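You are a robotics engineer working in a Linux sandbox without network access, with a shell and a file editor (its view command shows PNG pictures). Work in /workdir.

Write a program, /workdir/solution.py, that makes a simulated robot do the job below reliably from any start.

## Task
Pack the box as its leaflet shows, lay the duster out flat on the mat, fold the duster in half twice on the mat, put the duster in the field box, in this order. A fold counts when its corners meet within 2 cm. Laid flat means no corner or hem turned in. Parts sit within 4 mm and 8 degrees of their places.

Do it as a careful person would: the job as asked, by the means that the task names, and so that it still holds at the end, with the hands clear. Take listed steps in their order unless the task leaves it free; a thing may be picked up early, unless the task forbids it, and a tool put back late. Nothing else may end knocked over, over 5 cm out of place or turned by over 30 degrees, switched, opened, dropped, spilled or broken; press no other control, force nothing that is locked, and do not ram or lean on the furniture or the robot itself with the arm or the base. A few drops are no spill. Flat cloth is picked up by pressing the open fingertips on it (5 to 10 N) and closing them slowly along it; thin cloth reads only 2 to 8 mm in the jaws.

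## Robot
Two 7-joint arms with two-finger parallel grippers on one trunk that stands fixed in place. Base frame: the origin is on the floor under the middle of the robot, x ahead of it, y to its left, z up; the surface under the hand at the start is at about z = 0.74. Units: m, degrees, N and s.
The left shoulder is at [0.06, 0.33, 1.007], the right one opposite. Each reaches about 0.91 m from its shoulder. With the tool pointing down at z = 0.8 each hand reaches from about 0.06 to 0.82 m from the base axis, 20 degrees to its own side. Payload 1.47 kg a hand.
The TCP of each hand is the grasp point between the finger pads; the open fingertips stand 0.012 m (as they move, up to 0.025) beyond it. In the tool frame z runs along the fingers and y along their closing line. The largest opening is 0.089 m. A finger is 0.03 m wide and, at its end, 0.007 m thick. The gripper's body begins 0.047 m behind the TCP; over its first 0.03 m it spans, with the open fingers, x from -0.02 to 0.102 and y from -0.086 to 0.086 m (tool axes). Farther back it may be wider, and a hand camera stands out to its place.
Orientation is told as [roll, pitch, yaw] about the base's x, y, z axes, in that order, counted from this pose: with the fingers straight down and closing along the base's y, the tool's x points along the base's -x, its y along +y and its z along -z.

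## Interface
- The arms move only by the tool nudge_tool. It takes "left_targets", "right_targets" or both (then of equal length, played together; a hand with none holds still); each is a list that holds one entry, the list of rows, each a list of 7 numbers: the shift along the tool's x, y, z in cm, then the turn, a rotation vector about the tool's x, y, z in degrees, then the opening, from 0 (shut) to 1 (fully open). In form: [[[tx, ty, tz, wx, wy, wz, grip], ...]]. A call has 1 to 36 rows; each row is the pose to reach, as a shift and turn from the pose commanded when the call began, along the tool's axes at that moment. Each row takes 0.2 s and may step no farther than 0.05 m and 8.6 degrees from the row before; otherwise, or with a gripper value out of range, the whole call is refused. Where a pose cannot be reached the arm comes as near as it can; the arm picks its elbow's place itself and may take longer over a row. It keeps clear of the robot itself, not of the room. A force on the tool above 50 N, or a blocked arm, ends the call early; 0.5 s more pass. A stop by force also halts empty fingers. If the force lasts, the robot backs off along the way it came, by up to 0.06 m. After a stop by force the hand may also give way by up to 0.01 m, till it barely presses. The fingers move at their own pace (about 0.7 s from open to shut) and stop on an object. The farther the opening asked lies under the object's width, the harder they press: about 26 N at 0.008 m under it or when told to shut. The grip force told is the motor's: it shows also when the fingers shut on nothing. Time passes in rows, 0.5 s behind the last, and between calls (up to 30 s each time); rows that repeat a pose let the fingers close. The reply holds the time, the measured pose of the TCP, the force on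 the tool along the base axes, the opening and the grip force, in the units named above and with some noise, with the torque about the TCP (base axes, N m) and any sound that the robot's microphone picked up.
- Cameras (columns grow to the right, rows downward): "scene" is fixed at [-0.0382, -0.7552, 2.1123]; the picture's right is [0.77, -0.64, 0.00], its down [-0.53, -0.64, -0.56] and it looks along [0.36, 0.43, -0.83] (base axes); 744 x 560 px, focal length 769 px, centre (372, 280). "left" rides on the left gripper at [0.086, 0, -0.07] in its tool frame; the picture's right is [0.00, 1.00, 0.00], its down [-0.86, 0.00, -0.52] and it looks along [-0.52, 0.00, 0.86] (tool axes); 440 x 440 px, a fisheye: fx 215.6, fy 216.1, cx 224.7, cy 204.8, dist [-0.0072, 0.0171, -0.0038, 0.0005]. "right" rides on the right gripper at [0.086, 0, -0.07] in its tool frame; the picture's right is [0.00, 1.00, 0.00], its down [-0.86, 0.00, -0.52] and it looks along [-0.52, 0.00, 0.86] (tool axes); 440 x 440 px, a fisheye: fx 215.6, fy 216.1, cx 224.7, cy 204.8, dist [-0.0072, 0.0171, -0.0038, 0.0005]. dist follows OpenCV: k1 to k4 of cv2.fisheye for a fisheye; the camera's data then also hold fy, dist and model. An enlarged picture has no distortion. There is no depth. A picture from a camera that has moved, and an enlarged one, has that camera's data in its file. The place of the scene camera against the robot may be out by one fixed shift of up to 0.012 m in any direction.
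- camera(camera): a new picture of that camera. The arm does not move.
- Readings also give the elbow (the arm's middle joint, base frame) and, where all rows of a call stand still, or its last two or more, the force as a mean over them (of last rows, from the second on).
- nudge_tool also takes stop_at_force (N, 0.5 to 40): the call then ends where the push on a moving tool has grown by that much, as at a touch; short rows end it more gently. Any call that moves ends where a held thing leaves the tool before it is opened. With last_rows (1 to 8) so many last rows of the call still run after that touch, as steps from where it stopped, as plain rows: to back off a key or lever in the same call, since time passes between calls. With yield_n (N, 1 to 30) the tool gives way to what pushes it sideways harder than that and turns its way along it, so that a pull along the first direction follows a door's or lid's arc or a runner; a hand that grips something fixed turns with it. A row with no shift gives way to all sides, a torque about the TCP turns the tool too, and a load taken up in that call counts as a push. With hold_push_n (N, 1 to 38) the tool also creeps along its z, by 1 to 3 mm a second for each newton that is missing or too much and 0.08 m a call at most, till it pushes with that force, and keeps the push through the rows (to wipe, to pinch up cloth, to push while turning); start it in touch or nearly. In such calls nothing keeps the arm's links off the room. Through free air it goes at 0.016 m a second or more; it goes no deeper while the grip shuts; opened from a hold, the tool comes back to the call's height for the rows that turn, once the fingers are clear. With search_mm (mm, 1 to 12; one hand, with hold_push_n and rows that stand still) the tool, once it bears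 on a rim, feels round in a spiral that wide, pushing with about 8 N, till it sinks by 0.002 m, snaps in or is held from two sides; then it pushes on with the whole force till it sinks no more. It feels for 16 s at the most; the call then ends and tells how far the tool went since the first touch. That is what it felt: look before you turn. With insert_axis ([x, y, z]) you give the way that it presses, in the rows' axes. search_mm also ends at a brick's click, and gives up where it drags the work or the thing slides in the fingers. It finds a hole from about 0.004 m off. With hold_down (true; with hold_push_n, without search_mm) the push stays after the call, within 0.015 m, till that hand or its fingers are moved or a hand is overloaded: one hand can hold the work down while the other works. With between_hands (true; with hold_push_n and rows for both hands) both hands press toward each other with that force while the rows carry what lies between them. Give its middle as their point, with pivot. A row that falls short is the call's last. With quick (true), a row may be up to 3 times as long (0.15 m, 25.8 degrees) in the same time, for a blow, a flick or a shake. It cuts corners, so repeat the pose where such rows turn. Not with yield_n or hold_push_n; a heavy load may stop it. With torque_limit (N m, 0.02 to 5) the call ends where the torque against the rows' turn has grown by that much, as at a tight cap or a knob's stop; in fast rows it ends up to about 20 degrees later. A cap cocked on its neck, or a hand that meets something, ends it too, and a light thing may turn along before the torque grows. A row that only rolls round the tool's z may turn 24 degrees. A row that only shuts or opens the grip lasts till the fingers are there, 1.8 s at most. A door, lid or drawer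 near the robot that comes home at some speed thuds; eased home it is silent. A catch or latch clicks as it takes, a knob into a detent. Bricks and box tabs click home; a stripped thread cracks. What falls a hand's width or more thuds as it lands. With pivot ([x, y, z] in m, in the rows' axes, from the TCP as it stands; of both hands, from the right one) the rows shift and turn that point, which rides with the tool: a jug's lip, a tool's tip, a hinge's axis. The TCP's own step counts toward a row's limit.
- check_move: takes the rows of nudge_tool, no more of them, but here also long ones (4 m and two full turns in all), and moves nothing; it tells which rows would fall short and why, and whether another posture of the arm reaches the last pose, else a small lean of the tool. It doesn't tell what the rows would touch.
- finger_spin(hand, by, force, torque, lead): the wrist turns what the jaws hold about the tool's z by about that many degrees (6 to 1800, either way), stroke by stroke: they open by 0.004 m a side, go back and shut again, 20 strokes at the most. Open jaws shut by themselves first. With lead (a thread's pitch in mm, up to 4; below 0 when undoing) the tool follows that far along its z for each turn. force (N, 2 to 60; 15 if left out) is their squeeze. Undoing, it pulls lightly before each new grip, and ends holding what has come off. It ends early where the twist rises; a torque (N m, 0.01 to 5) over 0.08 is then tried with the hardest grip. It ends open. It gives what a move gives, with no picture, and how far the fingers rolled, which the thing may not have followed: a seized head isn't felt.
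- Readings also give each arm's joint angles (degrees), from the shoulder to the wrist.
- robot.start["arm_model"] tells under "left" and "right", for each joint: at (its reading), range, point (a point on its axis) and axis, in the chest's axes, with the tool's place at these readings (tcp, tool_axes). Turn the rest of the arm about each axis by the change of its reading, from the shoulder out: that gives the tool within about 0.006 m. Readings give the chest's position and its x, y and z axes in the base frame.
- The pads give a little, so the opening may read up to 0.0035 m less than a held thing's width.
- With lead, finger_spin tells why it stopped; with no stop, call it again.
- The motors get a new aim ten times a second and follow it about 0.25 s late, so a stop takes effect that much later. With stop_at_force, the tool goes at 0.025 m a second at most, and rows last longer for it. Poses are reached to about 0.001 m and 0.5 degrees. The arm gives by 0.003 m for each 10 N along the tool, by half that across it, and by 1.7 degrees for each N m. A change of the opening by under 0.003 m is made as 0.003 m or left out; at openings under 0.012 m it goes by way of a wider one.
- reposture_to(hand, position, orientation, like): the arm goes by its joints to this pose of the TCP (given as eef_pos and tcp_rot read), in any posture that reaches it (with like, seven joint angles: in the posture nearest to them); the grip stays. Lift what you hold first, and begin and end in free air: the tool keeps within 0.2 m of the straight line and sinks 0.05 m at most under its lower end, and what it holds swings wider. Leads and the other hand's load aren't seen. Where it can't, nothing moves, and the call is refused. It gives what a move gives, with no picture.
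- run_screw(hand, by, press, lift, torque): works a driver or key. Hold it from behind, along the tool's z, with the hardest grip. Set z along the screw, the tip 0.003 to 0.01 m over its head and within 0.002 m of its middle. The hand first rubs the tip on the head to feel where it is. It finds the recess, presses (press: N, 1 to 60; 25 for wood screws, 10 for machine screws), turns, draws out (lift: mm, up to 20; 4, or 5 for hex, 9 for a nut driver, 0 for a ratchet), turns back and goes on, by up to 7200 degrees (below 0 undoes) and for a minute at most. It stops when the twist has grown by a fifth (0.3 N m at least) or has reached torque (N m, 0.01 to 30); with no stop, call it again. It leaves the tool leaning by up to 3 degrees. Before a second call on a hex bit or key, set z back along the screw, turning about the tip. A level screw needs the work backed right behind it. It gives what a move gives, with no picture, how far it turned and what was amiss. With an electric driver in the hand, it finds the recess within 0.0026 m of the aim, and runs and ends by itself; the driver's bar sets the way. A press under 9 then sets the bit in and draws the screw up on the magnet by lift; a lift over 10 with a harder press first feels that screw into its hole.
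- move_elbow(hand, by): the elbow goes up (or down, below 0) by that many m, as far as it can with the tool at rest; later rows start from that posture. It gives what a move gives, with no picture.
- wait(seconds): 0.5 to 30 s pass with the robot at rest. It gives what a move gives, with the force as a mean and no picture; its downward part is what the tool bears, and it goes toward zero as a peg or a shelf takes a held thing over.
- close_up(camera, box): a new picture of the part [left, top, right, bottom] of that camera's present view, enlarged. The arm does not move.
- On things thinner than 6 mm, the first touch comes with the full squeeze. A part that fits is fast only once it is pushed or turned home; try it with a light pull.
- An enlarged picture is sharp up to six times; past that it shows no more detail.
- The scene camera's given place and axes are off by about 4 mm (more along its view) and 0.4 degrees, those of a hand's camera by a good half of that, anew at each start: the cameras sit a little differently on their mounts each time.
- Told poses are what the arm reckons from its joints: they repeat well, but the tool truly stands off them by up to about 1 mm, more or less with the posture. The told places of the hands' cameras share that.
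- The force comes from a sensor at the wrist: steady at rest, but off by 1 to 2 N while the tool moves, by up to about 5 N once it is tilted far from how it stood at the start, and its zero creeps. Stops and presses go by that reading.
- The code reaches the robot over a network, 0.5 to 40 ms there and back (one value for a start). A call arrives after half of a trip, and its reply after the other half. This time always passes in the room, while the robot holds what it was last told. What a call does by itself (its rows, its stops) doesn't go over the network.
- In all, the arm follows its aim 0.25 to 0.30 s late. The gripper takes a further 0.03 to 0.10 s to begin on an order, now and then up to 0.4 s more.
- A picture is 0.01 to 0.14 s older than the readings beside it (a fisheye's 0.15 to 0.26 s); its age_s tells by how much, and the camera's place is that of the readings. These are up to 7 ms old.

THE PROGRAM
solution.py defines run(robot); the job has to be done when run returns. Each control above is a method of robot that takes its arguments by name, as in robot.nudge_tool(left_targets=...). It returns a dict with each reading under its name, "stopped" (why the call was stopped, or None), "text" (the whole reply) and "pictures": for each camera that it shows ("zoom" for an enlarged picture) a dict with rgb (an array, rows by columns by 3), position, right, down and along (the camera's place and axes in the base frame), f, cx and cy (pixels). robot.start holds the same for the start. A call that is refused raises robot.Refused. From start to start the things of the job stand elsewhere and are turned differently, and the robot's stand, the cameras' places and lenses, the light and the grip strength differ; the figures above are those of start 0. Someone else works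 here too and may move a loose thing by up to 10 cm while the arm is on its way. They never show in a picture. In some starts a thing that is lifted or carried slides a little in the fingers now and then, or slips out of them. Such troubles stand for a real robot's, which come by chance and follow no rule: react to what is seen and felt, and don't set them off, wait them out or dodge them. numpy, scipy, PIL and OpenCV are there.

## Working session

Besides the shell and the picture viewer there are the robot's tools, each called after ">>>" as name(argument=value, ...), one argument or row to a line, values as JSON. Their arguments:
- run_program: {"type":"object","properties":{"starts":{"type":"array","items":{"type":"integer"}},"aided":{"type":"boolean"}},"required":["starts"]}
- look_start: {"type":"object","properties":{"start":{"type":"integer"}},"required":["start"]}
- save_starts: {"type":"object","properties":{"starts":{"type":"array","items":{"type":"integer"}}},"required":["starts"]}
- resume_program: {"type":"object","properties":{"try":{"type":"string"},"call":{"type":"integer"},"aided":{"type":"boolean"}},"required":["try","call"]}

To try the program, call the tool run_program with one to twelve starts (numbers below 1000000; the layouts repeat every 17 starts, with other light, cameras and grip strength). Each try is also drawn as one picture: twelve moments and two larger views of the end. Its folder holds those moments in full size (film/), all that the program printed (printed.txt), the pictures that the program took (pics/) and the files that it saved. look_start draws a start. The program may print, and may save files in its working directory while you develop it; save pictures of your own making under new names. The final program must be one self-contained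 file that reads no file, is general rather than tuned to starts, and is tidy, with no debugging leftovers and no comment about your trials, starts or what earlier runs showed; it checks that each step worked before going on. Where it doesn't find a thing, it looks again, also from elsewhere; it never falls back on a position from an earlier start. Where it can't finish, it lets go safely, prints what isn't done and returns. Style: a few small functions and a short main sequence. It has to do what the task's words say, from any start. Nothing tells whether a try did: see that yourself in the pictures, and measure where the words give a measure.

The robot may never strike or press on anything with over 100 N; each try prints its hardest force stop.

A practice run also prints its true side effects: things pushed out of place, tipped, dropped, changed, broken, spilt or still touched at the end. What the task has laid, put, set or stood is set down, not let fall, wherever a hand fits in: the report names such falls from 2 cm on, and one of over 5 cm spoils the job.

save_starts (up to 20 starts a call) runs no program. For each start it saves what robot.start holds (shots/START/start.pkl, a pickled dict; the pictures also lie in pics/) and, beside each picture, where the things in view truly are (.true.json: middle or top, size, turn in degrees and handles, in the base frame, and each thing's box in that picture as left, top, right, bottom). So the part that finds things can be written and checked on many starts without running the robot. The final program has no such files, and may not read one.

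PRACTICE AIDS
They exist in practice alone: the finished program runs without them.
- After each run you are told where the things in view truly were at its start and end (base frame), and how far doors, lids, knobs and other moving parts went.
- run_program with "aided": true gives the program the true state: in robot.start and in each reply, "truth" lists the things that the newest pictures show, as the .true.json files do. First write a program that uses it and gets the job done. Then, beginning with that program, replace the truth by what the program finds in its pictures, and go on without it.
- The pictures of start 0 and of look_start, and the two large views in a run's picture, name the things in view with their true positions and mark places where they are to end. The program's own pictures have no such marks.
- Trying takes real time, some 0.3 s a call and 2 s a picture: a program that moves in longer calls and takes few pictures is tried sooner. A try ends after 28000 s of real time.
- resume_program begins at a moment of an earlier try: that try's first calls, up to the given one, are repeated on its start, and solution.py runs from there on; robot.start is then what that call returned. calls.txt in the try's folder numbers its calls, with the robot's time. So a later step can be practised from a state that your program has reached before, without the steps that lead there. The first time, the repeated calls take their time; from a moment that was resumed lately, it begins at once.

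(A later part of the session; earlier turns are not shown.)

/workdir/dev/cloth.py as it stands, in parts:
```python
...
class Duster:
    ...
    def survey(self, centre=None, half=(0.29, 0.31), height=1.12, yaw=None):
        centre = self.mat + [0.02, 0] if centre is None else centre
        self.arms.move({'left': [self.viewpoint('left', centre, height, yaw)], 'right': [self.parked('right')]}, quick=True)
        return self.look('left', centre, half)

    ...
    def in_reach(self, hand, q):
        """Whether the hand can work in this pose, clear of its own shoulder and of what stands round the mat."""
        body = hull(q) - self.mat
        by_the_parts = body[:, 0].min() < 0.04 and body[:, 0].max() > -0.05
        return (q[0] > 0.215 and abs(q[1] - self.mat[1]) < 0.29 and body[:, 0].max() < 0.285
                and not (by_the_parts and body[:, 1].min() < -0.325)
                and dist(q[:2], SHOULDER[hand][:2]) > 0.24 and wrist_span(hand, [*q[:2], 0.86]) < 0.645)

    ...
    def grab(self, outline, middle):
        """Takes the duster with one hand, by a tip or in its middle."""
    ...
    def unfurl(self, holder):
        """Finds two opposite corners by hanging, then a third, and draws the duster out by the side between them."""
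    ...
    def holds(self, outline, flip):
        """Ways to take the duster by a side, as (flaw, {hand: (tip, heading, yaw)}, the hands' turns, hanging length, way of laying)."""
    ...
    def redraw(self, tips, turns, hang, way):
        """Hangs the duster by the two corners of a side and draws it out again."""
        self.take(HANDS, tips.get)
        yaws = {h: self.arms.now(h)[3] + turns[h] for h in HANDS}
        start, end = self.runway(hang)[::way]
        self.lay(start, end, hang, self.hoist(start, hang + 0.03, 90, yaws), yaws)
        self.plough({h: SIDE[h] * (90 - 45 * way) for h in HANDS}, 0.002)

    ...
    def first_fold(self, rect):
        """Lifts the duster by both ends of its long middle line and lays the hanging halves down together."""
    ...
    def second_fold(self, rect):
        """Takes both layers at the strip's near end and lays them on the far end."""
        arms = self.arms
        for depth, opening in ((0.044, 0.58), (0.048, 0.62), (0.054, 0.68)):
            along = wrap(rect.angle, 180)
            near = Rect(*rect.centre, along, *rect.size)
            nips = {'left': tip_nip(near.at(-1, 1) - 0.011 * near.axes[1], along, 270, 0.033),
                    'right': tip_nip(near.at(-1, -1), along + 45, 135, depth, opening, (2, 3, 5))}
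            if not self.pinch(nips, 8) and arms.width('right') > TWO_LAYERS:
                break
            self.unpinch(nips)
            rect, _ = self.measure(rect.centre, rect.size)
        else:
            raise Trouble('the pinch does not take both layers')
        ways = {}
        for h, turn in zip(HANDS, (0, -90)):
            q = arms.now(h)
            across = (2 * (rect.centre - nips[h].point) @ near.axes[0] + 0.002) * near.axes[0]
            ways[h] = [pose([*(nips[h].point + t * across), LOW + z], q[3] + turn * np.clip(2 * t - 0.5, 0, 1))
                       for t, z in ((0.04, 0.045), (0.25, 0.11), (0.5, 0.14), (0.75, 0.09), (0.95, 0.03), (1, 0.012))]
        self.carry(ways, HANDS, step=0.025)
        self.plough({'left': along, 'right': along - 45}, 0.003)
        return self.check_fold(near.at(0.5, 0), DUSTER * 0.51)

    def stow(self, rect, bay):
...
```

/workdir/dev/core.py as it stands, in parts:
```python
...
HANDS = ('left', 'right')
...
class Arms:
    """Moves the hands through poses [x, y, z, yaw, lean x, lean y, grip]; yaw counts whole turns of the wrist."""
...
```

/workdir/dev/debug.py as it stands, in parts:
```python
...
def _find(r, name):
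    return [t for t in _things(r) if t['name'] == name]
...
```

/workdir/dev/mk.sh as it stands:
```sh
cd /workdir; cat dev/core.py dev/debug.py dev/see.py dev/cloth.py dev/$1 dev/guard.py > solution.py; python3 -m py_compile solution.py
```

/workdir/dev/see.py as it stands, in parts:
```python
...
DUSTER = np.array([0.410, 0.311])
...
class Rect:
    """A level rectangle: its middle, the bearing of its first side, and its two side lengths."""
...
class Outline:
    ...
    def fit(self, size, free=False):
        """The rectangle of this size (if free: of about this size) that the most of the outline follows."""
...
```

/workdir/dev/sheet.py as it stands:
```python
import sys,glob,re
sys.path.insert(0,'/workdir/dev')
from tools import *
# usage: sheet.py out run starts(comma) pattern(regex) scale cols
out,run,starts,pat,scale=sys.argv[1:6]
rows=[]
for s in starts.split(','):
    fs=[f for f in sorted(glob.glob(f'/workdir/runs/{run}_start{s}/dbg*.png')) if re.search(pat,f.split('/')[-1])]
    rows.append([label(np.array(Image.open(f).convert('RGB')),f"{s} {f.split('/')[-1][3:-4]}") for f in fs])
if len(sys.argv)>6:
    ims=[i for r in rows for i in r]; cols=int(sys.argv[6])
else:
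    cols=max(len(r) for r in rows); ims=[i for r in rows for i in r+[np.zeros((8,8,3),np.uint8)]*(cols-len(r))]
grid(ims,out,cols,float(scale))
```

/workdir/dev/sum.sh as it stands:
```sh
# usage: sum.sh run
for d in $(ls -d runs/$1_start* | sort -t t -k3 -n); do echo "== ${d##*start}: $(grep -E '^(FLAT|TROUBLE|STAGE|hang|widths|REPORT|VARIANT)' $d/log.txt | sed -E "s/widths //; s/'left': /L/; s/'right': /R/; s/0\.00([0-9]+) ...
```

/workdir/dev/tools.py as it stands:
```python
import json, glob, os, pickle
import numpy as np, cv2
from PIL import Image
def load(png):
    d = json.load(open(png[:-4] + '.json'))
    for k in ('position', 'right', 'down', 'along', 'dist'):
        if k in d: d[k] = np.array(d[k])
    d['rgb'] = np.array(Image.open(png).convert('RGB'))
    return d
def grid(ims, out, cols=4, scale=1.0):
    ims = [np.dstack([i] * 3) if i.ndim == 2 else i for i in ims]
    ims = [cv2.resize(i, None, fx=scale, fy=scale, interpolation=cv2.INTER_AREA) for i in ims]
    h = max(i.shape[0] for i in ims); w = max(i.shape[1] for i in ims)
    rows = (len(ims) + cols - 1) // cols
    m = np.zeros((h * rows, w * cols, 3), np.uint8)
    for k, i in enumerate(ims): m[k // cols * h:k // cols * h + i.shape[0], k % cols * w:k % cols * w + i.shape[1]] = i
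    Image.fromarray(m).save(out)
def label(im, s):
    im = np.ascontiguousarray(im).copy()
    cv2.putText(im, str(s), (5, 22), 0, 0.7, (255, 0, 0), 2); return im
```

```bash
cd /workdir; cat > dev/x.py <<'E'


CAP = 260
def run(robot):
    arms = Arms(robot)
    mat = np.array(_find(robot.start, 'mat')[0]['top'][:2])
    d = Duster(arms, mat)
    o = d.survey()
    print(mat, o.centre)
    for flip in (0, 1):
        for h in list(d.holds(o, flip)):
            print(flip, round(h[0], 3), {k: (v[0].round(2), round(v[1]), round(v[2])) for k, v in h[1].items()}, {k: round(v) for k, v in h[2].items()}, h[3:])
            d.redraw(*h[1:]); d.survey()
    d.check_fold = lambda c, s: Rect(*c, 10, *s)
    r = d.first_fold(o.fit(DUSTER)); print('f1')
    r = d.second_fold(r); print('f2')
    d.stow(r, [0.343, mat[1] - 0.445])
    d.third_corner = lambda: (np.array([0.52, d.y - 0.1]), 180, 270)
    d.unfurl(d.grab(d.survey(), 0))
E
bash dev/mk.sh x.py; for s in 4 10 8; do python3 dev/fake.py $s 2>&1 | tail -20; done
```

```text
[0.482 0.024] [0.47  0.049]
0 0.023 {'left': (array([0.62, 0.24]), -135, 135), 'right': (array([ 0.62, -0.15]), 135, 225)} {'left': 0, 'right': 0} (0.29, 1)
0 0.023 {'left': (array([0.32, 0.24]), -45, 225), 'right': (array([ 0.32, -0.15]), 45, 135)} {'left': 0, 'right': 0} (0.29, -1)
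1 0.023 {'left': (array([0.62, 0.24]), -135, 135), 'right': (array([ 0.62, -0.15]), 135, 225)} {'left': -90, 'right': 90} (0.29, -1)
1 0.023 {'left': (array([0.32, 0.24]), -45, 45), 'right': (array([ 0.32, -0.15]), 45, 315)} {'left': 90, 'right': -90} (0.29, 1)
f1
f2
sim 226.4999999999999 calls 109
[0.482 0.074] [0.47  0.049]
0 0.023 {'left': (array([0.62, 0.24]), -135, 135), 'right': (array([ 0.62, -0.15]), 135, 225)} {'left': 0, 'right': 0} (0.29, 1)
0 0.023 {'left': (array([0.32, 0.24]), -45, 225), 'right': (array([ 0.32, -0.15]), 45, 135)} {'left': 0, 'right': 0} (0.29, -1)
1 0.023 {'left': (array([0.62, 0.24]), -135, 135), 'right': (array([ 0.62, -0.15]), 135, 225)} {'left': -90, 'right': 90} (0.29, -1)
1 0.023 {'left': (array([0.32, 0.24]), -45, 45), 'right': (array([ 0.32, -0.15]), 45, 315)} {'left': 90, 'right': -90} (0.29, 1)
f1
Q7 right [ 0.541 -0.002  0.854] 179
Q7 right [0.559 0.001 0.839] 178
Q7 right [0.576 0.004 0.824] 177
Q7 right [0.594 0.007 0.809] 177
Q7 right [0.611 0.01  0.794] 176
f2
sim 225.6999999999999 calls 109
[0.482 0.124] [0.47  0.049]
0 0.023 {'left': (array([0.62, 0.24]), -135, 135), 'right': (array([ 0.62, -0.15]), 135, 225)} {'left': 0, 'right': 0} (0.29, 1)
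0 0.023 {'left': (array([0.32, 0.24]), -45, 225), 'right': (array([ 0.32, -0.15]), 45, 135)} {'left': 0, 'right': 0} (0.29, -1)
1 0.023 {'left': (array([0.62, 0.24]), -135, 135), 'right': (array([ 0.62, -0.15]), 135, 225)} {'left': -90, 'right': 90} (0.29, -1)
1 0.023 {'left': (array([0.32, 0.24]), -45, 45), 'right': (array([ 0.32, -0.15]), 45, 315)} {'left': 90, 'right': -90} (0.29, 1)
f1
Q7 left [0.24  0.077 0.855] 177
Q7 left [0.24  0.077 0.82 ] 177
Q7 left [0.24  0.077 0.785] 177
Q7 left [0.24  0.077 0.765] 177
Q7 left [0.24  0.077 0.765] 177
Q7 left [0.24  0.077 0.765] 177
Q7 left [0.24  0.077 0.765] 177
Q7 left [0.24  0.077 0.765] 177
Q7 left [0.242 0.078 0.766] 177
Q7 left [0.244 0.078 0.766] 176
Q7 left [0.246 0.078 0.766] 176
f2
sim 225.0999999999999 calls 109
```

```bash
cd /workdir; python3 - <<'E'
s=open('dev/cloth.py').read()
s=s.replace('''        by_the_parts = body[:, 0].min() < 0.04 and body[:, 0].max() > -0.05
''','''        by_the_parts = body[:, 0].min() < 0.04 and body[:, 0].max() > -0.05
        # Close to its shoulder an arm swings its elbow out, the left one toward the wall beside the mat.
        closest = max(0.21, 0.275 - 0.5 * self.mat[1]) if hand == 'left' else 0.21
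''').replace("SHOULDER[hand][:2]) > 0.24 and","SHOULDER[hand][:2]) > closest and")
s=s.replace("zip(HANDS, (0, -90))","zip(HANDS, (0, max(-90, -82 - along)))")
open('dev/cloth.py','w').write(s)
E
bash dev/mk.sh main_cloth.py
```

```text
(no output)
```

>>> run_program(
  starts=[0,2,5,6,8,9,10,11,13,14,15,16],
  aided=true,
)

```text
start 0: the program ran to its end; ended at 271 s after 138 calls; force stops 0; side effects: none; picture: runs/029_start0/film.png
truly, at the start (base frame, m): flight pack middle [0.559, -0.413, 0.795], turned 65.0 degrees; flight pack middle [0.641, -0.461, 0.795], turned 174.0 degrees; glue bottle middle [0.597, -0.539, 0.791], turned -156.0 degrees; propeller tube middle [0.635, -0.395, 0.807], turned -169.0 degrees; cell checker middle [0.542, -0.545, 0.778], turned 3.0 degrees; duster middle [0.694, 0.086, 0.761], its own corners [[0.65, 0.173, 0.741], [0.605, 0.092, 0.754], [0.756, -0.012, 0.8], [0.741, 0.162, 0.745]], 17% lying open; mat top [0.482, 0.024, 0.74], turned -90.0 degrees; field box top [0.343, -0.421, 0.746], turned -90.0 degrees; charging chart middle [0.243, -0.764, 0.873], turned 0.0 degrees; field box middle [0.375, -0.421, 0.763], turned -90.0 degrees
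truly, at the end (base frame, m): flight pack middle [0.559, -0.413, 0.795], turned 65.0 degrees; flight pack middle [0.641, -0.461, 0.795], turned 174.0 degrees; glue bottle middle [0.597, -0.539, 0.791], turned -156.0 degrees; propeller tube middle [0.635, -0.395, 0.807], turned -169.0 degrees; cell checker middle [0.542, -0.545, 0.778], turned 3.0 degrees; duster middle [0.411, 0.02, 0.742], its own corners [[0.216, 0.18, 0.741], [0.225, -0.107, 0.741], [0.609, -0.133, 0.741], [0.612, 0.165, 0.755]], 98% lying open; mat top [0.482, 0.024, 0.74], turned -90.0 degrees; field box top [0.343, -0.421, 0.746], turned -90.0 degrees; field box middle [0.375, -0.421, 0.763], turned -90.0 degrees; field box leaflet middle [0.807, -0.334, 0.873], turned -98.0 degrees
EXC <run_path>.Trouble: the duster does not lie flat

start 2: the program ran to its end; ended at 216 s after 117 calls; force stops 1, the hardest at 50 N; side effects: pit cloth is still touched; picture: runs/029_start2/film.png
truly, at the start (base frame, m): flight pack middle [0.556, -0.217, 0.795], turned -31.0 degrees; flight pack middle [0.603, -0.375, 0.795], turned -69.0 degrees; glue bottle middle [0.565, -0.317, 0.791], turned 136.0 degrees; propeller tube middle [0.665, -0.21, 0.807], turned 82.0 degrees; cell checker middle [0.558, -0.449, 0.778], turned 124.0 degrees; duster middle [0.619, 0.193, 0.762], its own corners [[0.566, 0.287, 0.741], [0.531, 0.225, 0.753], [0.707, 0.058, 0.744], [0.609, 0.256, 0.763]], 20% lying open; mat top [0.482, 0.124, 0.74], turned -90.0 degrees; field box top [0.343, -0.321, 0.746], turned -90.0 degrees; charging chart middle [0.243, -0.664, 0.873], turned 0.0 degrees; field box middle [0.375, -0.321, 0.763], turned -90.0 degrees
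truly, at the end (base frame, m): flight pack middle [0.556, -0.217, 0.795], turned -31.0 degrees; flight pack middle [0.603, -0.375, 0.795], turned -69.0 degrees; glue bottle middle [0.565, -0.317, 0.791], turned 136.0 degrees; propeller tube middle [0.665, -0.21, 0.807], turned 82.0 degrees; cell checker middle [0.558, -0.449, 0.778], turned 124.0 degrees; duster middle [0.446, 0.034, 0.743], its own corners [[0.666, 0.0, 0.741], [0.651, -0.003, 0.755], [0.273, -0.039, 0.77], [0.278, -0.042, 0.753]], 49% lying open; mat top [0.482, 0.124, 0.74], turned -90.0 degrees; field box top [0.343, -0.321, 0.746], turned -90.0 degrees; field box middle [0.375, -0.321, 0.763], turned -90.0 degrees
EXC <run_path>.Trouble: a hand was stopped on its way

start 5: the program ran to its end; ended at 268 s after 139 calls; force stops 0; side effects: none; picture: runs/029_start5/film.png
truly, at the start (base frame, m): flight pack middle [0.581, -0.298, 0.795], turned -87.0 degrees; flight pack middle [0.652, -0.301, 0.795], turned -133.0 degrees; glue bottle middle [0.556, -0.403, 0.791], turned -24.0 degrees; propeller tube middle [0.652, -0.373, 0.807], turned -107.0 degrees; cell checker middle [0.589, -0.534, 0.778], turned 133.0 degrees; duster middle [0.691, 0.079, 0.762], its own corners [[0.655, 0.162, 0.741], [0.601, 0.102, 0.741], [0.737, -0.06, 0.741], [0.664, 0.11, 0.79]], 17% lying open; mat top [0.482, 0.024, 0.74], turned -90.0 degrees; field box top [0.343, -0.421, 0.746], turned -90.0 degrees; field box middle [0.375, -0.421, 0.763], turned -90.0 degrees; field box leaflet middle [0.847, -0.354, 0.873], turned -98.0 degrees
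truly, at the end (base frame, m): flight pack middle [0.581, -0.298, 0.795], turned -87.0 degrees; flight pack middle [0.652, -0.301, 0.795], turned -133.0 degrees; glue bottle middle [0.556, -0.403, 0.791], turned -24.0 degrees; propeller tube middle [0.652, -0.373, 0.807], turned -107.0 degrees; cell checker middle [0.589, -0.534, 0.778], turned 133.0 degrees; duster middle [0.523, 0.031, 0.742], its own corners [[0.671, 0.23, 0.741], [0.37, 0.236, 0.745], [0.375, -0.175, 0.745], [0.666, -0.149, 0.741]], 97% lying open; mat top [0.482, 0.024, 0.74], turned -90.0 degrees; field box top [0.343, -0.421, 0.746], turned -90.0 degrees; field box middle [0.375, -0.421, 0.763], turned -90.0 degrees
EXC <run_path>.Trouble: the duster does not lie flat

start 6: the program ran to its end; ended at 254 s after 127 calls; force stops 0; side effects: none; picture: runs/029_start6/film.png
truly, at the start (base frame, m): flight pack middle [0.563, -0.31, 0.795], turned 49.0 degrees; flight pack middle [0.556, -0.393, 0.795], turned 65.0 degrees; glue bottle middle [0.686, -0.542, 0.791], turned -160.0 degrees; propeller tube middle [0.649, -0.461, 0.807], turned 117.0 degrees; cell checker middle [0.677, -0.316, 0.778], turned -128.0 degrees; duster middle [0.652, 0.01, 0.763], its own corners [[0.598, 0.089, 0.741], [0.559, 0.022, 0.747], [0.758, -0.084, 0.763], [0.623, 0.066, 0.781]], 18% lying open; mat top [0.482, 0.024, 0.74], turned -90.0 degrees; field box top [0.343, -0.421, 0.746], turned -90.0 degrees; charging chart middle [0.243, -0.764, 0.873], turned 0.0 degrees; field box middle [0.375, -0.421, 0.763], turned -90.0 degrees
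truly, at the end (base frame, m): flight pack middle [0.563, -0.31, 0.795], turned 49.0 degrees; flight pack middle [0.556, -0.393, 0.795], turned 65.0 degrees; glue bottle middle [0.686, -0.542, 0.791], turned -160.0 degrees; propeller tube middle [0.649, -0.461, 0.807], turned 117.0 degrees; cell checker middle [0.677, -0.316, 0.778], turned -128.0 degrees; duster middle [0.352, -0.414, 0.751], its own corners [[0.427, -0.316, 0.747], [0.426, -0.32, 0.75], [0.414, -0.391, 0.755], [0.419, -0.375, 0.756]], 24% lying open; mat top [0.482, 0.024, 0.74], turned -90.0 degrees; field box top [0.343, -0.421, 0.746], turned -90.0 degrees; field box middle [0.375, -0.421, 0.763], turned -90.0 degrees; folded teal t-shirt middle [0.378, 0.461, 0.771], turned -89.0 degrees; folded teal t-shirt middle [0.376, 0.453, 0.75], turned -91.0 degrees; charging chart middle [0.243, -0.764, 0.873], turned 0.0 degrees

start 8: the program ran to its end; ended at 187 s after 97 calls; force stops 0; side effects: none; picture: runs/029_start8/film.png
truly, at the start (base frame, m): flight pack middle [0.686, -0.327, 0.795], turned -131.0 degrees; flight pack middle [0.547, -0.287, 0.795], turned 8.0 degrees; glue bottle middle [0.567, -0.233, 0.791], turned 123.0 degrees; propeller tube middle [0.64, -0.191, 0.807], turned -92.0 degrees; cell checker middle [0.679, -0.441, 0.778], turned 87.0 degrees; duster middle [0.673, 0.103, 0.763], its own corners [[0.62, 0.199, 0.741], [0.57, 0.119, 0.751], [0.777, 0.001, 0.741], [0.668, 0.119, 0.791]], 17% lying open; mat top [0.482, 0.124, 0.74], turned -90.0 degrees; field box top [0.343, -0.321, 0.746], turned -90.0 degrees; charging chart middle [0.243, -0.664, 0.873], turned 0.0 degrees; teal t-shirt middle [0.881, 0.214, 0.779], its own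 corners (two of the hem, then the upper outer ends) [[0.8, 0.219, 0.746], [0.876, 0.237, 0.745], [0.897, 0.115, 0.745], [0.82, 0.287, 0.747]], the middle of its top edge [0.973, 0.161, 0.746], 17% lying open; laundry tub middle [0.872, 0.204, 0.782], turned -90.0 degrees; field box middle [0.375, -0.321, 0.763], turned -90.0 degrees; folded teal t-shirt middle [0.378, 0.561, 0.771], turned -89.0 degrees; folded teal t-shirt middle [0.376, 0.553, 0.75], turned -91.0 degrees; carton of clevises middle [0.937, 0.216, 1.224], turned -93.0 degrees; carton of hinges middle [0.937, 0.305, 1.239], turned -91.0 degrees
truly, at the end (base frame, m): flight pack middle [0.686, -0.327, 0.795], turned -131.0 degrees; flight pack middle [0.547, -0.287, 0.795], turned 8.0 degrees; glue bottle middle [0.567, -0.233, 0.791], turned 123.0 degrees; propeller tube middle [0.64, -0.191, 0.807], turned -92.0 degrees; cell checker middle [0.679, -0.441, 0.778], turned 87.0 degrees; duster middle [0.481, 0.09, 0.741], its own corners [[0.271, -0.068, 0.745], [0.276, 0.249, 0.747], [0.69, 0.245, 0.741], [0.678, -0.059, 0.756]], 100% lying open; mat top [0.482, 0.124, 0.74], turned -90.0 degrees; field box top [0.343, -0.321, 0.746], turned -90.0 degrees; field box middle [0.375, -0.321, 0.763], turned -90.0 degrees
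EXC <run_path>.Trouble: the place is out of reach

start 9: the program ran to its end; ended at 262 s after 133 calls; force stops 0; side effects: none; picture: runs/029_start9/film.png
truly, at the start (base frame, m): flight pack middle [0.635, -0.551, 0.795], turned 59.0 degrees; flight pack middle [0.504, -0.59, 0.795], turned -6.0 degrees; glue bottle middle [0.565, -0.504, 0.791], turned -115.0 degrees; propeller tube middle [0.555, -0.348, 0.807], turned 18.0 degrees; cell checker middle [0.601, -0.406, 0.778], turned 90.0 degrees; duster middle [0.575, 0.004, 0.76], its own corners [[0.536, 0.104, 0.741], [0.478, 0.043, 0.741], [0.647, -0.127, 0.741], [0.701, 0.019, 0.741]], 22% lying open; mat top [0.482, 0.024, 0.74], turned -90.0 degrees; field box top [0.343, -0.421, 0.746], turned -90.0 degrees; charging chart middle [0.243, -0.764, 0.873], turned 0.0 degrees; field box middle [0.375, -0.421, 0.763], turned -90.0 degrees
truly, at the end (base frame, m): flight pack middle [0.635, -0.551, 0.795], turned 59.0 degrees; flight pack middle [0.504, -0.59, 0.795], turned -6.0 degrees; glue bottle middle [0.565, -0.504, 0.791], turned -115.0 degrees; propeller tube middle [0.555, -0.348, 0.807], turned 18.0 degrees; cell checker middle [0.601, -0.406, 0.778], turned 90.0 degrees; duster middle [0.472, 0.021, 0.742], its own corners [[0.259, 0.168, 0.741], [0.274, -0.141, 0.741], [0.676, -0.126, 0.748], [0.67, 0.183, 0.745]], 99% lying open; mat top [0.482, 0.024, 0.74], turned -90.0 degrees; field box top [0.343, -0.421, 0.746], turned -90.0 degrees; field box middle [0.375, -0.421, 0.763], turned -90.0 degrees
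EXC <run_path>.Trouble: the place is out of reach

start 10: the program ran to its end; ended at 317 s after 165 calls; force stops 0; side effects: none; picture: runs/029_start10/film.png
truly, at the start (base frame, m): flight pack middle [0.562, -0.365, 0.795], turned 36.0 degrees; flight pack middle [0.653, -0.39, 0.795], turned -30.0 degrees; glue bottle middle [0.546, -0.492, 0.791], turned 172.0 degrees; propeller tube middle [0.584, -0.287, 0.807], turned -164.0 degrees; cell checker middle [0.676, -0.285, 0.778], turned 1.0 degrees; duster middle [0.607, 0.083, 0.761], its own corners [[0.535, 0.173, 0.741], [0.513, 0.097, 0.752], [0.699, -0.016, 0.741], [0.605, 0.16, 0.762]], 20% lying open; mat top [0.482, 0.074, 0.74], turned -90.0 degrees; field box top [0.343, -0.371, 0.746], turned -90.0 degrees; field box middle [0.375, -0.371, 0.763], turned -90.0 degrees; field box leaflet middle [0.858, -0.288, 0.873], turned -93.0 degrees
truly, at the end (base frame, m): flight pack middle [0.562, -0.365, 0.795], turned 36.0 degrees; flight pack middle [0.653, -0.39, 0.795], turned -30.0 degrees; glue bottle middle [0.546, -0.492, 0.791], turned 172.0 degrees; propeller tube middle [0.584, -0.287, 0.807], turned -164.0 degrees; cell checker middle [0.676, -0.285, 0.778], turned 1.0 degrees; duster middle [0.397, 0.045, 0.743], its own corners [[0.263, 0.17, 0.746], [0.229, -0.1, 0.763], [0.61, -0.092, 0.756], [0.57, 0.213, 0.741]], 87% lying open; mat top [0.482, 0.074, 0.74], turned -90.0 degrees; field box top [0.343, -0.371, 0.746], turned -90.0 degrees; field box middle [0.375, -0.371, 0.763], turned -90.0 degrees; carton of clevises middle [0.937, 0.166, 1.224], turned -93.0 degrees; carton of horns middle [0.937, 0.07, 1.236], turned -90.0 degrees
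EXC <run_path>.Trouble: the duster does not lie flat

start 11: the program ran to its end; ended at 293 s after 153 calls; force stops 0; side effects: none; picture: runs/029_start11/film.png
truly, at the start (base frame, m): flight pack middle [0.565, -0.413, 0.795], turned 140.0 degrees; flight pack middle [0.63, -0.5, 0.795], turned -115.0 degrees; glue bottle middle [0.603, -0.306, 0.791], turned 177.0 degrees; propeller tube middle [0.642, -0.443, 0.807], turned 72.0 degrees; cell checker middle [0.551, -0.535, 0.778], turned -132.0 degrees; duster middle [0.612, 0.044, 0.761], its own corners [[0.545, 0.13, 0.741], [0.513, 0.06, 0.741], [0.718, -0.068, 0.751], [0.62, 0.104, 0.741]], 19% lying open; mat top [0.482, 0.024, 0.74], turned -90.0 degrees; field box top [0.343, -0.421, 0.746], turned -90.0 degrees; charging chart middle [0.243, -0.764, 0.873], turned 0.0 degrees; field box middle [0.375, -0.421, 0.763], turned -90.0 degrees
truly, at the end (base frame, m): flight pack middle [0.565, -0.413, 0.795], turned 140.0 degrees; flight pack middle [0.63, -0.5, 0.795], turned -115.0 degrees; glue bottle middle [0.603, -0.306, 0.791], turned 177.0 degrees; propeller tube middle [0.642, -0.443, 0.807], turned 72.0 degrees; cell checker middle [0.551, -0.535, 0.778], turned -132.0 degrees; duster middle [0.352, -0.422, 0.75], its own corners [[0.437, -0.323, 0.747], [0.438, -0.328, 0.751], [0.427, -0.323, 0.76], [0.407, -0.338, 0.755]], 25% lying open; mat top [0.482, 0.024, 0.74], turned -90.0 degrees; field box top [0.343, -0.421, 0.746], turned -90.0 degrees; field box middle [0.375, -0.421, 0.763], turned -90.0 degrees; folded teal t-shirt middle [0.378, 0.461, 0.771], turned -89.0 degrees; folded teal t-shirt middle [0.376, 0.453, 0.75], turned -91.0 degrees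; charging chart middle [0.243, -0.764, 0.873], turned 0.0 degrees

start 13: the program ran to its end; ended at 229 s after 126 calls; force stops 0; side effects: none; picture: runs/029_start13/film.png
truly, at the start (base frame, m): flight pack middle [0.55, -0.445, 0.795], turned -122.0 degrees; flight pack middle [0.637, -0.526, 0.795], turned -45.0 degrees; glue bottle middle [0.576, -0.573, 0.791], turned 91.0 degrees; propeller tube middle [0.627, -0.343, 0.807], turned 84.0 degrees; cell checker middle [0.632, -0.464, 0.778], turned -45.0 degrees; duster middle [0.625, 0.031, 0.759], its own corners [[0.564, 0.107, 0.741], [0.533, 0.048, 0.741], [0.745, -0.055, 0.741], [0.608, 0.099, 0.741]], 20% lying open; mat top [0.482, 0.024, 0.74], turned -90.0 degrees; field box top [0.344, -0.421, 0.746], turned -90.0 degrees; field box middle [0.375, -0.421, 0.763], turned -90.0 degrees
truly, at the end (base frame, m): flight pack middle [0.55, -0.445, 0.795], turned -122.0 degrees; flight pack middle [0.637, -0.526, 0.795], turned -45.0 degrees; glue bottle middle [0.576, -0.573, 0.791], turned 91.0 degrees; propeller tube middle [0.627, -0.343, 0.807], turned 84.0 degrees; cell checker middle [0.632, -0.464, 0.778], turned -45.0 degrees; duster middle [0.352, -0.422, 0.751], its own corners [[0.438, -0.324, 0.747], [0.41, -0.319, 0.751], [0.434, -0.327, 0.755], [0.411, -0.359, 0.768]], 26% lying open; mat top [0.482, 0.024, 0.74], turned -90.0 degrees; field box top [0.343, -0.421, 0.746], turned -90.0 degrees; field box middle [0.375, -0.421, 0.763], turned -90.0 degrees; folded teal t-shirt middle [0.378, 0.461, 0.771], turned -89.0 degrees; folded teal t-shirt middle [0.376, 0.453, 0.75], turned -91.0 degrees; charging chart middle [0.243, -0.764, 0.873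], turned 0.0 degrees

start 14: the program ran to its end; ended at 173 s after 92 calls; force stops 0; side effects: none; picture: runs/029_start14/film.png
truly, at the start (base frame, m): flight pack middle [0.612, -0.393, 0.795], turned 9.0 degrees; flight pack middle [0.591, -0.238, 0.795], turned 98.0 degrees; glue bottle middle [0.561, -0.406, 0.791], turned 103.0 degrees; propeller tube middle [0.614, -0.47, 0.807], turned 176.0 degrees; cell checker middle [0.616, -0.285, 0.778], turned -98.0 degrees; duster middle [0.607, 0.072, 0.762], its own corners [[0.548, 0.163, 0.741], [0.511, 0.102, 0.744], [0.703, -0.046, 0.742], [0.595, 0.109, 0.802]], 21% lying open; mat top [0.482, 0.074, 0.74], turned -90.0 degrees; field box top [0.343, -0.371, 0.746], turned -90.0 degrees; charging chart middle [0.243, -0.714, 0.873], turned 0.0 degrees; field box middle [0.375, -0.371, 0.763], turned -90.0 degrees
truly, at the end (base frame, m): flight pack middle [0.612, -0.393, 0.795], turned 9.0 degrees; flight pack middle [0.591, -0.238, 0.795], turned 98.0 degrees; glue bottle middle [0.561, -0.406, 0.791], turned 103.0 degrees; propeller tube middle [0.614, -0.47, 0.807], turned 176.0 degrees; cell checker middle [0.616, -0.285, 0.778], turned -98.0 degrees; duster middle [0.472, 0.044, 0.741], its own corners [[0.264, -0.119, 0.741], [0.263, 0.198, 0.741], [0.679, 0.208, 0.741], [0.678, -0.107, 0.751]], 99% lying open; mat top [0.482, 0.074, 0.74], turned -90.0 degrees; field box top [0.343, -0.371, 0.746], turned -90.0 degrees; field box middle [0.375, -0.371, 0.763], turned -90.0 degrees
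EXC <run_path>.Trouble: the place is out of reach

start 15: the program ran to its end; ended at 241 s after 126 calls; force stops 0; side effects: none; picture: runs/029_start15/film.png
truly, at the start (base frame, m): flight pack middle [0.558, -0.376, 0.795], turned 163.0 degrees; flight pack middle [0.67, -0.433, 0.795], turned 2.0 degrees; glue bottle middle [0.695, -0.307, 0.791], turned 88.0 degrees; propeller tube middle [0.64, -0.329, 0.807], turned -62.0 degrees; cell checker middle [0.545, -0.591, 0.778], turned 18.0 degrees; duster middle [0.614, 0.017, 0.761], its own corners [[0.553, 0.107, 0.741], [0.524, 0.035, 0.745], [0.737, -0.085, 0.741], [0.591, 0.059, 0.781]], 18% lying open; mat top [0.482, 0.024, 0.74], turned -90.0 degrees; field box top [0.344, -0.421, 0.746], turned -90.0 degrees; field box middle [0.375, -0.421, 0.763], turned -90.0 degrees
truly, at the end (base frame, m): flight pack middle [0.558, -0.376, 0.795], turned 163.0 degrees; flight pack middle [0.67, -0.433, 0.795], turned 2.0 degrees; glue bottle middle [0.695, -0.307, 0.791], turned 88.0 degrees; propeller tube middle [0.64, -0.329, 0.807], turned -62.0 degrees; cell checker middle [0.545, -0.591, 0.778], turned 18.0 degrees; duster middle [0.344, -0.429, 0.751], its own corners [[0.409, -0.324, 0.747], [0.411, -0.335, 0.758], [0.402, -0.356, 0.762], [0.4, -0.375, 0.766]], 24% lying open; mat top [0.482, 0.024, 0.74], turned -90.0 degrees; field box top [0.344, -0.421, 0.746], turned -90.0 degrees; field box middle [0.375, -0.421, 0.763], turned -90.0 degrees; folded teal t-shirt middle [0.378, 0.461, 0.771], turned -89.0 degrees; folded teal t-shirt middle [0.376, 0.453, 0.75], turned -91.0 degrees; charging chart middle [0.243, -0.764, 0.873], turned 0.0 degrees

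start 16: the program ran to its end; ended at 272 s after 144 calls; force stops 0; side effects: none; picture: runs/029_start16/film.png
truly, at the start (base frame, m): flight pack middle [0.552, -0.423, 0.795], turned -77.0 degrees; flight pack middle [0.62, -0.469, 0.795], turned 43.0 degrees; glue bottle middle [0.632, -0.526, 0.791], turned 77.0 degrees; propeller tube middle [0.649, -0.312, 0.807], turned 134.0 degrees; cell checker middle [0.557, -0.355, 0.778], turned -84.0 degrees; duster middle [0.622, 0.074, 0.762], its own corners [[0.565, 0.154, 0.741], [0.529, 0.101, 0.741], [0.732, -0.02, 0.745], [0.603, 0.13, 0.754]], 18% lying open; mat top [0.482, 0.024, 0.74], turned -90.0 degrees; field box top [0.343, -0.421, 0.746], turned -90.0 degrees; charging chart middle [0.243, -0.764, 0.873], turned 0.0 degrees; field box middle [0.375, -0.421, 0.763], turned -90.0 degrees
truly, at the end (base frame, m): flight pack middle [0.552, -0.423, 0.795], turned -77.0 degrees; flight pack middle [0.62, -0.469, 0.795], turned 43.0 degrees; glue bottle middle [0.632, -0.526, 0.791], turned 77.0 degrees; propeller tube middle [0.649, -0.312, 0.807], turned 134.0 degrees; cell checker middle [0.557, -0.355, 0.778], turned -84.0 degrees; duster middle [0.327, -0.043, 0.736], its own corners [[0.521, -0.203, 0.745], [0.512, 0.095, 0.752], [0.183, 0.1, 0.66], [0.186, -0.16, 0.709]], 79% lying open; mat top [0.482, 0.024, 0.74], turned -90.0 degrees; field box top [0.343, -0.421, 0.746], turned -90.0 degrees; field box middle [0.375, -0.421, 0.763], turned -90.0 degrees
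EXC <run_path>.Trouble: the duster does not lie flat
```

```bash
cd /workdir; sed -i 's/|VARIANT)/|HOLD|stretched)/; s/s\/TROUBLE\/!!\//s\/TROUBLE\/!!\/; s\/stretched [0-9.]* \/s\/; s\/HOLD\/H\//' dev/sum.sh; bash dev/sum.sh 029
```

```text
== 0: 
  None 4 s 0.202 off 113 gaps [15,221,117,327] true [58,243,150,339] 0.17 0.81 L47 h0.34 R45 h0.45 L35 h0.45 R15 !! the duster slipped 
  failed 84 s 0.227 off 153 gaps [21,45,294,293] true [102,36,294,283] 0.23 0.797 L65 h0.38 R25 h0.49 L2 s0.5 R25 s0.258 
  unfurled 193 s 0.915 off 46 gaps [35,5,32,10] true [37,-4,45,-3] 0.91 0.765 H 0.046 (L-5.164573264422728,R-5.164573264422728,0.38,1) L27,R27 
  redrawn 221 s 0.97 off 16 gaps [21,7,1,17] true [18,15,1,13] 0.95 0.753 
  ironed 242 s 0.973 off 16 gaps [15,9,1,15] true [10,11,-1,16] 0.95 0.757 H 0.035 (L-6.463420065607238,R-6.463420065607238,0.38,-1) L2,R25 
  redrawn 270 s 0.999 off 12 gaps [9,11,9,17] true [6,0,-1,24] 0.98 0.755 
== 2: 
  None 4 s 0.193 off 127 gaps [307,326,18,40] true [337,401,28,29] 0.2 0.819 L0.0116 h0.35 R43 h0.41 L32 h0.46 R23 s0.467 R23 s0.351 
  unfurled 122 s 0.813 off 67 gaps [83,11,28,11] true [84,3,47,1] 0.8 0.77 H 0.046 (L-11.407619751881327,R-11.407619751881327,0.29,1) L23,R2 
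  redrawn 147 s 0.955 off 29 gaps [35,5,4,12] true [35,4,-1,0] 0.93 0.758 
  ironed 169 s 1.025 off 7 gaps [5,1,2,10] true [6,-2,-2,0] 0.99 0.753 L29,R35 
  fold 206 s [0.421 0.157] d [9,20] top 0.755 open 0.51 L84,R29 
== 5: 
  None 4 s 0.175 off 121 gaps [337,313,80,1] true [372,398,107,20] 0.17 0.827 L55 h0.52 R29 s0.487 R19 s0.356 
  unfurled 83 s 0.344 off 136 gaps [271,79,54,7] true [291,84,49,23] 0.36 0.768 R55 h0.23 L29 h0.43 R36 h0.43 L29 h0.37 R36 h0.45 L31 s0.432 R29 s0.341 
  unfurled 243 s 0.839 off 71 gaps [79,13,31,4] true [77,5,32,-1] 0.84 0.775 H 0.033 (L-11.185478875378607,R-11.185478875378607,0.29,1) L24,R29 
  redrawn 268 s 0.982 off 11 gaps [10,15,6,5] true [-1,20,4,-4] 0.97 0.757 
== 6: 
  None 4 s 0.183 off 121 gaps [150,300,19,217] true [159,299,34,246] 0.18 0.808 L59 h0.35 R41 h0.50 L24 s0.458 R24 s0.35 
  unfurled 108 s 0.912 off 47 gaps [38,2,35,1] true [34,-3,35,1] 0.9 0.765 H 0.013 (L-4.122958677127315,R-4.122958677127315,0.29,1) L24,R27 
  redrawn 132 s 0.971 off 9 gaps [13,9,10,4] true [10,1,9,0] 0.98 0.759 
  ironed 154 s 1.015 off 5 gaps [4,2,1,1] true [-5,-2,0,-1] 1.0 0.757 L27,R27 
  fold 201 s [0.417 0.156] d [5,7] top 0.751 open 0.51 L24,R27 
  fold 229 s [0.198 0.158] d [5,11,13,17,22,24] top 0.777 open 0.25 R51 
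  stowed 253 s d [5,16,55,60,72,76] top 0.785 open 0.24 
== 8: 
  None 4 s 0.172 off 129 gaps [169,332,2,212] true [173,327,0,217] 0.17 0.835 L77 h0.34 R29 h0.43 L32 h0.49 R26 s0.456 R29 s0.358 
  unfurled 128 s 0.8 off 78 gaps [97,15,30,3] true [94,1,54,-1] 0.79 0.766 H 0.024 (L87.08596006426484,R87.08596006426484,0.38,1) L29,R32 
  redrawn 159 s 0.973 off 18 gaps [25,24,8,5] true [17,14,5,-5] 0.96 0.759 
  ironed 182 s 1.013 off 5 gaps [4,7,2,2] true [-1,2,-4,1] 1.0 0.756 
== 9: 
  None 4 s 0.201 off 123 gaps [1,135,210,322] true [8,143,203,324] 0.22 0.803 R57 h0.43 L19 h0.49 R19 s0.483 R24 s0.367 
  unfurled 107 s 0.426 off 155 gaps [278,44,36,8] true [308,47,25,2] 0.44 0.77 R0.0111 h0.36 L81 h0.43 R27 h0.46 L35 s0.469 R24 s0.329 
  unfurled 226 s 0.827 off 77 gaps [87,12,36,4] true [88,11,32,2] 0.82 0.777 H 0.036 (L89.33800112936574,R89.33800112936574,0.38,1) L19,R19 
  redrawn 257 s 1.004 off 5 gaps [4,7,4,6] true [-5,2,-2,-1] 0.99 0.75 
== 10: 
  None 4 s 0.187 off 116 gaps [342,277,116,3] true [342,329,124,77] 0.2 0.8 L73 h0.35 R35 h0.44 L88 h0.41 R32 h0.43 L27 s0.434 R25 s0.259 
  unfurled 138 s 0.816 off 70 gaps [79,24,34,12] true [91,23,22,10] 0.83 0.773 H 0.031 (L-5.8979639387395935,R-5.8979639387395935,0.38,1) L27,R27 
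  redrawn 164 s 0.952 off 31 gaps [40,9,5,9] true [53,6,-3,1] 0.96 0.758 
  ironed 182 s 0.981 off 17 gaps [23,0,2,1] true [28,-1,2,0] 0.99 0.755 H 7 (L5.779483242938113,R5.779483242938113,0.38,-1) L27,R15 !! the duster slipped 
  failed 212 s 0.661 off 123 gaps [7,30,173,81] true [0,51,213,78] 0.67 0.782 L32 h0.43 R32 h0.48 L25 s0.433 R32 s0.286 
  unfurled 317 s 0.869 off 54 gaps [10,3,58,43] true [0,-1,89,44] 0.87 0.765 
== 11: 
  None 4 s 0.179 off 126 gaps [325,166,214,5] true [342,163,220,-4] 0.19 0.805 L68 h0.37 R24 h0.56 L24 s0.502 R27 s0.368 
  unfurled 105 s 0.876 off 64 gaps [65,0,28,5] true [78,0,31,7] 0.86 0.762 H 0.048 (L2.0928645404571284,R2.0928645404571284,0.29,-1) L36,R27 
  redrawn 131 s 0.96 off 24 gaps [9,1,30,19] true [9,0,34,13] 0.93 0.766 
  ironed 155 s 0.952 off 22 gaps [18,3,19,18] true [17,0,16,16] 0.93 0.766 H 0.027 (L-2.5345937487081756,R-2.5345937487081756,0.29,1) L27,R2 
  redrawn 182 s 1.011 off 12 gaps [17,9,15,15] true [15,9,11,14] 0.98 0.76 
  ironed 205 s 1.033 off 4 gaps [4,0,1,4] true [0,0,-4,1] 1.0 0.756 L27,R27 
  fold 242 s [0.424 0.157] d [10,17] top 0.756 open 0.51 L27,R32 
  fold 270 s [0.217 0.158] d [6,19,25,32,33,34] top 0.769 open 0.26 R4 
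  stowed 293 s d [6,15,16,25,32,34] top 0.775 open 0.25 
== 13: 
  None 4 s 0.193 off 155 gaps [222,255,2,203] true [233,240,24,240] 0.2 0.8 L55 h0.36 R28 h0.43 L21 h0.52 R85 s0.45 R28 s0.393 
  unfurled 119 s 0.953 off 26 gaps [28,4,0,2] true [25,-1,-2,0] 0.94 0.758 
  ironed 140 s 1.01 off 3 gaps [3,3,2,1] true [-1,7,-4,-1] 0.99 0.757 L23,R28 
  fold 179 s [0.415 0.159] d [9,27] top 0.756 open 0.52 L39,R32 
  fold 207 s [0.207 0.164] d [8,27,27,28,34,35] top 0.762 open 0.26 R64 
  stowed 229 s d [9,25,28,41,43,48] top 0.771 open 0.26 
== 14: 
  None 4 s 0.197 off 133 gaps [276,329,11,73] true [322,377,7,66] 0.21 0.82 L92 h0.35 R19 h0.55 L12 L0.012 s0.484 R24 s0.311 
  unfurled 116 s 0.816 off 61 gaps [75,12,52,1] true [100,4,37,-1] 0.83 0.775 H 0.012 (L89.18389196148864,R89.18389196148864,0.38,1) L19,R24 
  redrawn 146 s 0.983 off 12 gaps [1,17,8,1] true [3,19,-4,-4] 0.97 0.761 
  ironed 168 s 0.991 off 6 gaps [0,3,4,0] true [4,-6,-2,3] 0.99 0.751 
== 15: 
  None 4 s 0.16 off 115 gaps [350,72,312,12] true [384,52,331,9] 0.18 0.815 L82 h0.35 R43 h0.42 L2 h0.50 R27 s0.495 R27 s0.35 
  unfurled 128 s 0.988 off 9 gaps [13,2,7,0] true [13,3,7,-3] 0.97 0.765 
  ironed 150 s 1.013 off 5 gaps [5,1,2,0] true [5,4,-2,-3] 0.99 0.756 L27,R27 
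  fold 192 s [0.42  0.156] d [7,21] top 0.757 open 0.51 L31,R27 
  fold 218 s [0.218 0.158] d [10,17,21,22,27,34] top 0.769 open 0.27 R43 
  stowed 241 s d [15,19,23,36,42,55] top 0.786 open 0.24 
== 16: 
  None 4 s 0.18 off 140 gaps [310,312,22,63] true [335,373,15,60] 0.18 0.822 L95 h0.32 R91 h0.43 L35 h0.46 R18 s0.47 R32 s0.353 
  unfurled 124 s 0.789 off 82 gaps [61,9,72,48] true [70,6,104,46] 0.78 0.771 H 0.02 (L84.27767158672131,R84.27767158672131,0.38,1) L28,R28 
  redrawn 154 s 0.986 off 16 gaps [2,22,15,5] true [-1,14,10,1] 0.95 0.752 
  ironed 175 s 1.01 off 10 gaps [1,15,5,1] true [-5,7,-2,5] 0.99 0.749 H 0.018 (L0.6321840813498625,R0.6321840813498625,0.38,-1) L28,R73 
  redrawn 205 s 1.013 off 13 gaps [0,13,19,4] true [-1,12,8,3] 0.99 0.752 
  ironed 226 s 1.015 off 12 gaps [3,13,17,5] true [-1,4,11,0] 0.99 0.752 H 0.044 (L-86.12372452584623,R93.87627547415377,0.38,-1) L24,R38 
  redrawn 257 s 0.962 off 21 gaps [16,1,7,18] true [15,-3,24,28] 0.93 0.762 !! a hand was stopped on its way 
  failed 272 s 0.739 off 108 gaps [17,12,81,123] true [14,-2,64,76] 0.79 0.761 
```

```bash
cd /workdir; for s in 2 6 11 13 15; do echo == $s; grep -E "^(corners|measure)" runs/029_start$s/log.txt | cut -c1-230; done; python3 dev/sheet.py tmp/m.png 029 2,6,11,13,15 'measure|end' 0.5
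```

```text
== 2
measure [0.534 0.122] [0.533 0.119] [0.414 0.312] [0.414 0.312] 88.20784701596033 88.31300029479551 gaps [0.002 0.006 0.002 0.003] stray 0.0073016064635051114
measure [0.443 0.037] [0.446 0.038] [0.421 0.156] [0.422 0.158] 10.376102288242036 9.144036596366552 gaps [0.001 0.001 0.003 0.006] stray 0.004467329933625586
corners fold [[0.667, 0.0, 0.741], [0.652, -0.003, 0.755], [0.25, -0.075, 0.751], [0.257, -0.071, 0.746]]
== 6
measure [0.523 0.017] [0.52  0.019] [0.413 0.313] [0.412 0.312] 90.85846367917453 90.64614094932313 gaps [0.001 0.004 0.    0.004] stray 0.005096864701056164
measure [0.445 0.023] [0.443 0.026] [0.417 0.155] [0.417 0.158] 9.815428534763281 9.765459061551175 gaps [0.    0.001 0.005 0.005] stray 0.004098056901212441
corners fold [[0.666, -0.015, 0.741], [0.659, -0.016, 0.744], [0.249, -0.085, 0.741], [0.254, -0.083, 0.741]]
measure [0.583 0.058] [0.579 0.06 ] [0.198 0.159] [0.198 0.156] 176.4977852849113 175.47664945565364 gaps [0.002 0.011 0.003 0.003] stray 0.008264560100072024
corners fold [[0.67, -0.02, 0.741], [0.665, -0.022, 0.742], [0.678, -0.014, 0.75], [0.675, -0.009, 0.76]]
corners stowed [[0.427, -0.316, 0.747], [0.426, -0.32, 0.75], [0.414, -0.391, 0.755], [0.419, -0.375, 0.756]]
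== 11
measure [0.524 0.03 ] [0.517 0.023] [0.416 0.315] [0.415 0.315] 90.10218791698411 89.52276614645639 gaps [0.001 0.005 0.001 0.005] stray 0.0034196347714090247
measure [0.449 0.025] [0.446 0.022] [0.424 0.155] [0.423 0.159] 11.079627493739322 9.886712566831008 gaps [0.    0.    0.003 0.005] stray 0.005201063318102855
corners fold [[0.668, -0.009, 0.741], [0.66, -0.013, 0.747], [0.253, -0.088, 0.756], [0.259, -0.082, 0.741]]
measure [0.585 0.059] [0.58  0.054] [0.218 0.159] [0.217 0.157] 5.17395522463628 4.246520896300786 gaps [0.013 0.007 0.005 0.016] stray 0.012664219356850887
corners fold [[0.682, -0.009, 0.741], [0.676, -0.012, 0.742], [0.696, 0.004, 0.746], [0.665, 0.018, 0.75]]
corners stowed [[0.437, -0.323, 0.747], [0.438, -0.328, 0.751], [0.427, -0.323, 0.76], [0.407, -0.338, 0.755]]
== 13
measure [0.415 0.007] [0.415 0.003] [0.412 0.313] [0.412 0.313] 93.67372056608966 92.68237398319478 gaps [0.001 0.005 0.    0.004] stray 0.003014092321830808
measure [0.446 0.022] [0.448 0.021] [0.414 0.156] [0.416 0.161] 8.006664305854862 7.552277853328886 gaps [0.001 0.002 0.008 0.007] stray 0.008005424373292186
corners fold [[0.658, -0.029, 0.741], [0.661, -0.002, 0.744], [0.255, -0.086, 0.744], [0.247, -0.082, 0.741]]
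measure [0.57  0.044] [0.57  0.044] [0.207 0.16 ] [0.207 0.169] 5.623052690946983 3.9864609667360957 gaps [0.01  0.003 0.004 0.007] stray 0.006970412640509502
corners fold [[0.666, -0.031, 0.741], [0.673, -0.004, 0.741], [0.673, -0.031, 0.745], [0.654, -0.006, 0.762]]
corners stowed [[0.438, -0.324, 0.747], [0.41, -0.319, 0.751], [0.434, -0.327, 0.755], [0.411, -0.359, 0.768]]
== 15
measure [0.441 0.026] [0.444 0.018] [0.41  0.309] [0.413 0.311] 87.04939129614071 86.58609688315174 gaps [0.001 0.004 0.003 0.001] stray 0.0045349330686095535
measure [0.442 0.025] [0.441 0.023] [0.42  0.154] [0.42  0.157] 10.319073273080583 9.282939672563435 gaps [0.    0.    0.003 0.004] stray 0.00288590654021445
corners fold [[0.663, -0.013, 0.741], [0.649, -0.015, 0.757], [0.248, -0.09, 0.741], [0.255, -0.087, 0.741]]
measure [0.58  0.055] [0.58  0.051] [0.218 0.16 ] [0.218 0.156] 2.996503590225687 1.4324294728227212 gaps [0.007 0.002 0.003 0.016] stray 0.012914515807347024
corners fold [[0.667, -0.02, 0.741], [0.659, -0.022, 0.748], [0.689, -0.005, 0.748], [0.673, -0.006, 0.756]]
corners stowed [[0.409, -0.324, 0.747], [0.411, -0.335, 0.758], [0.402, -0.356, 0.762], [0.4, -0.375, 0.766]]
```

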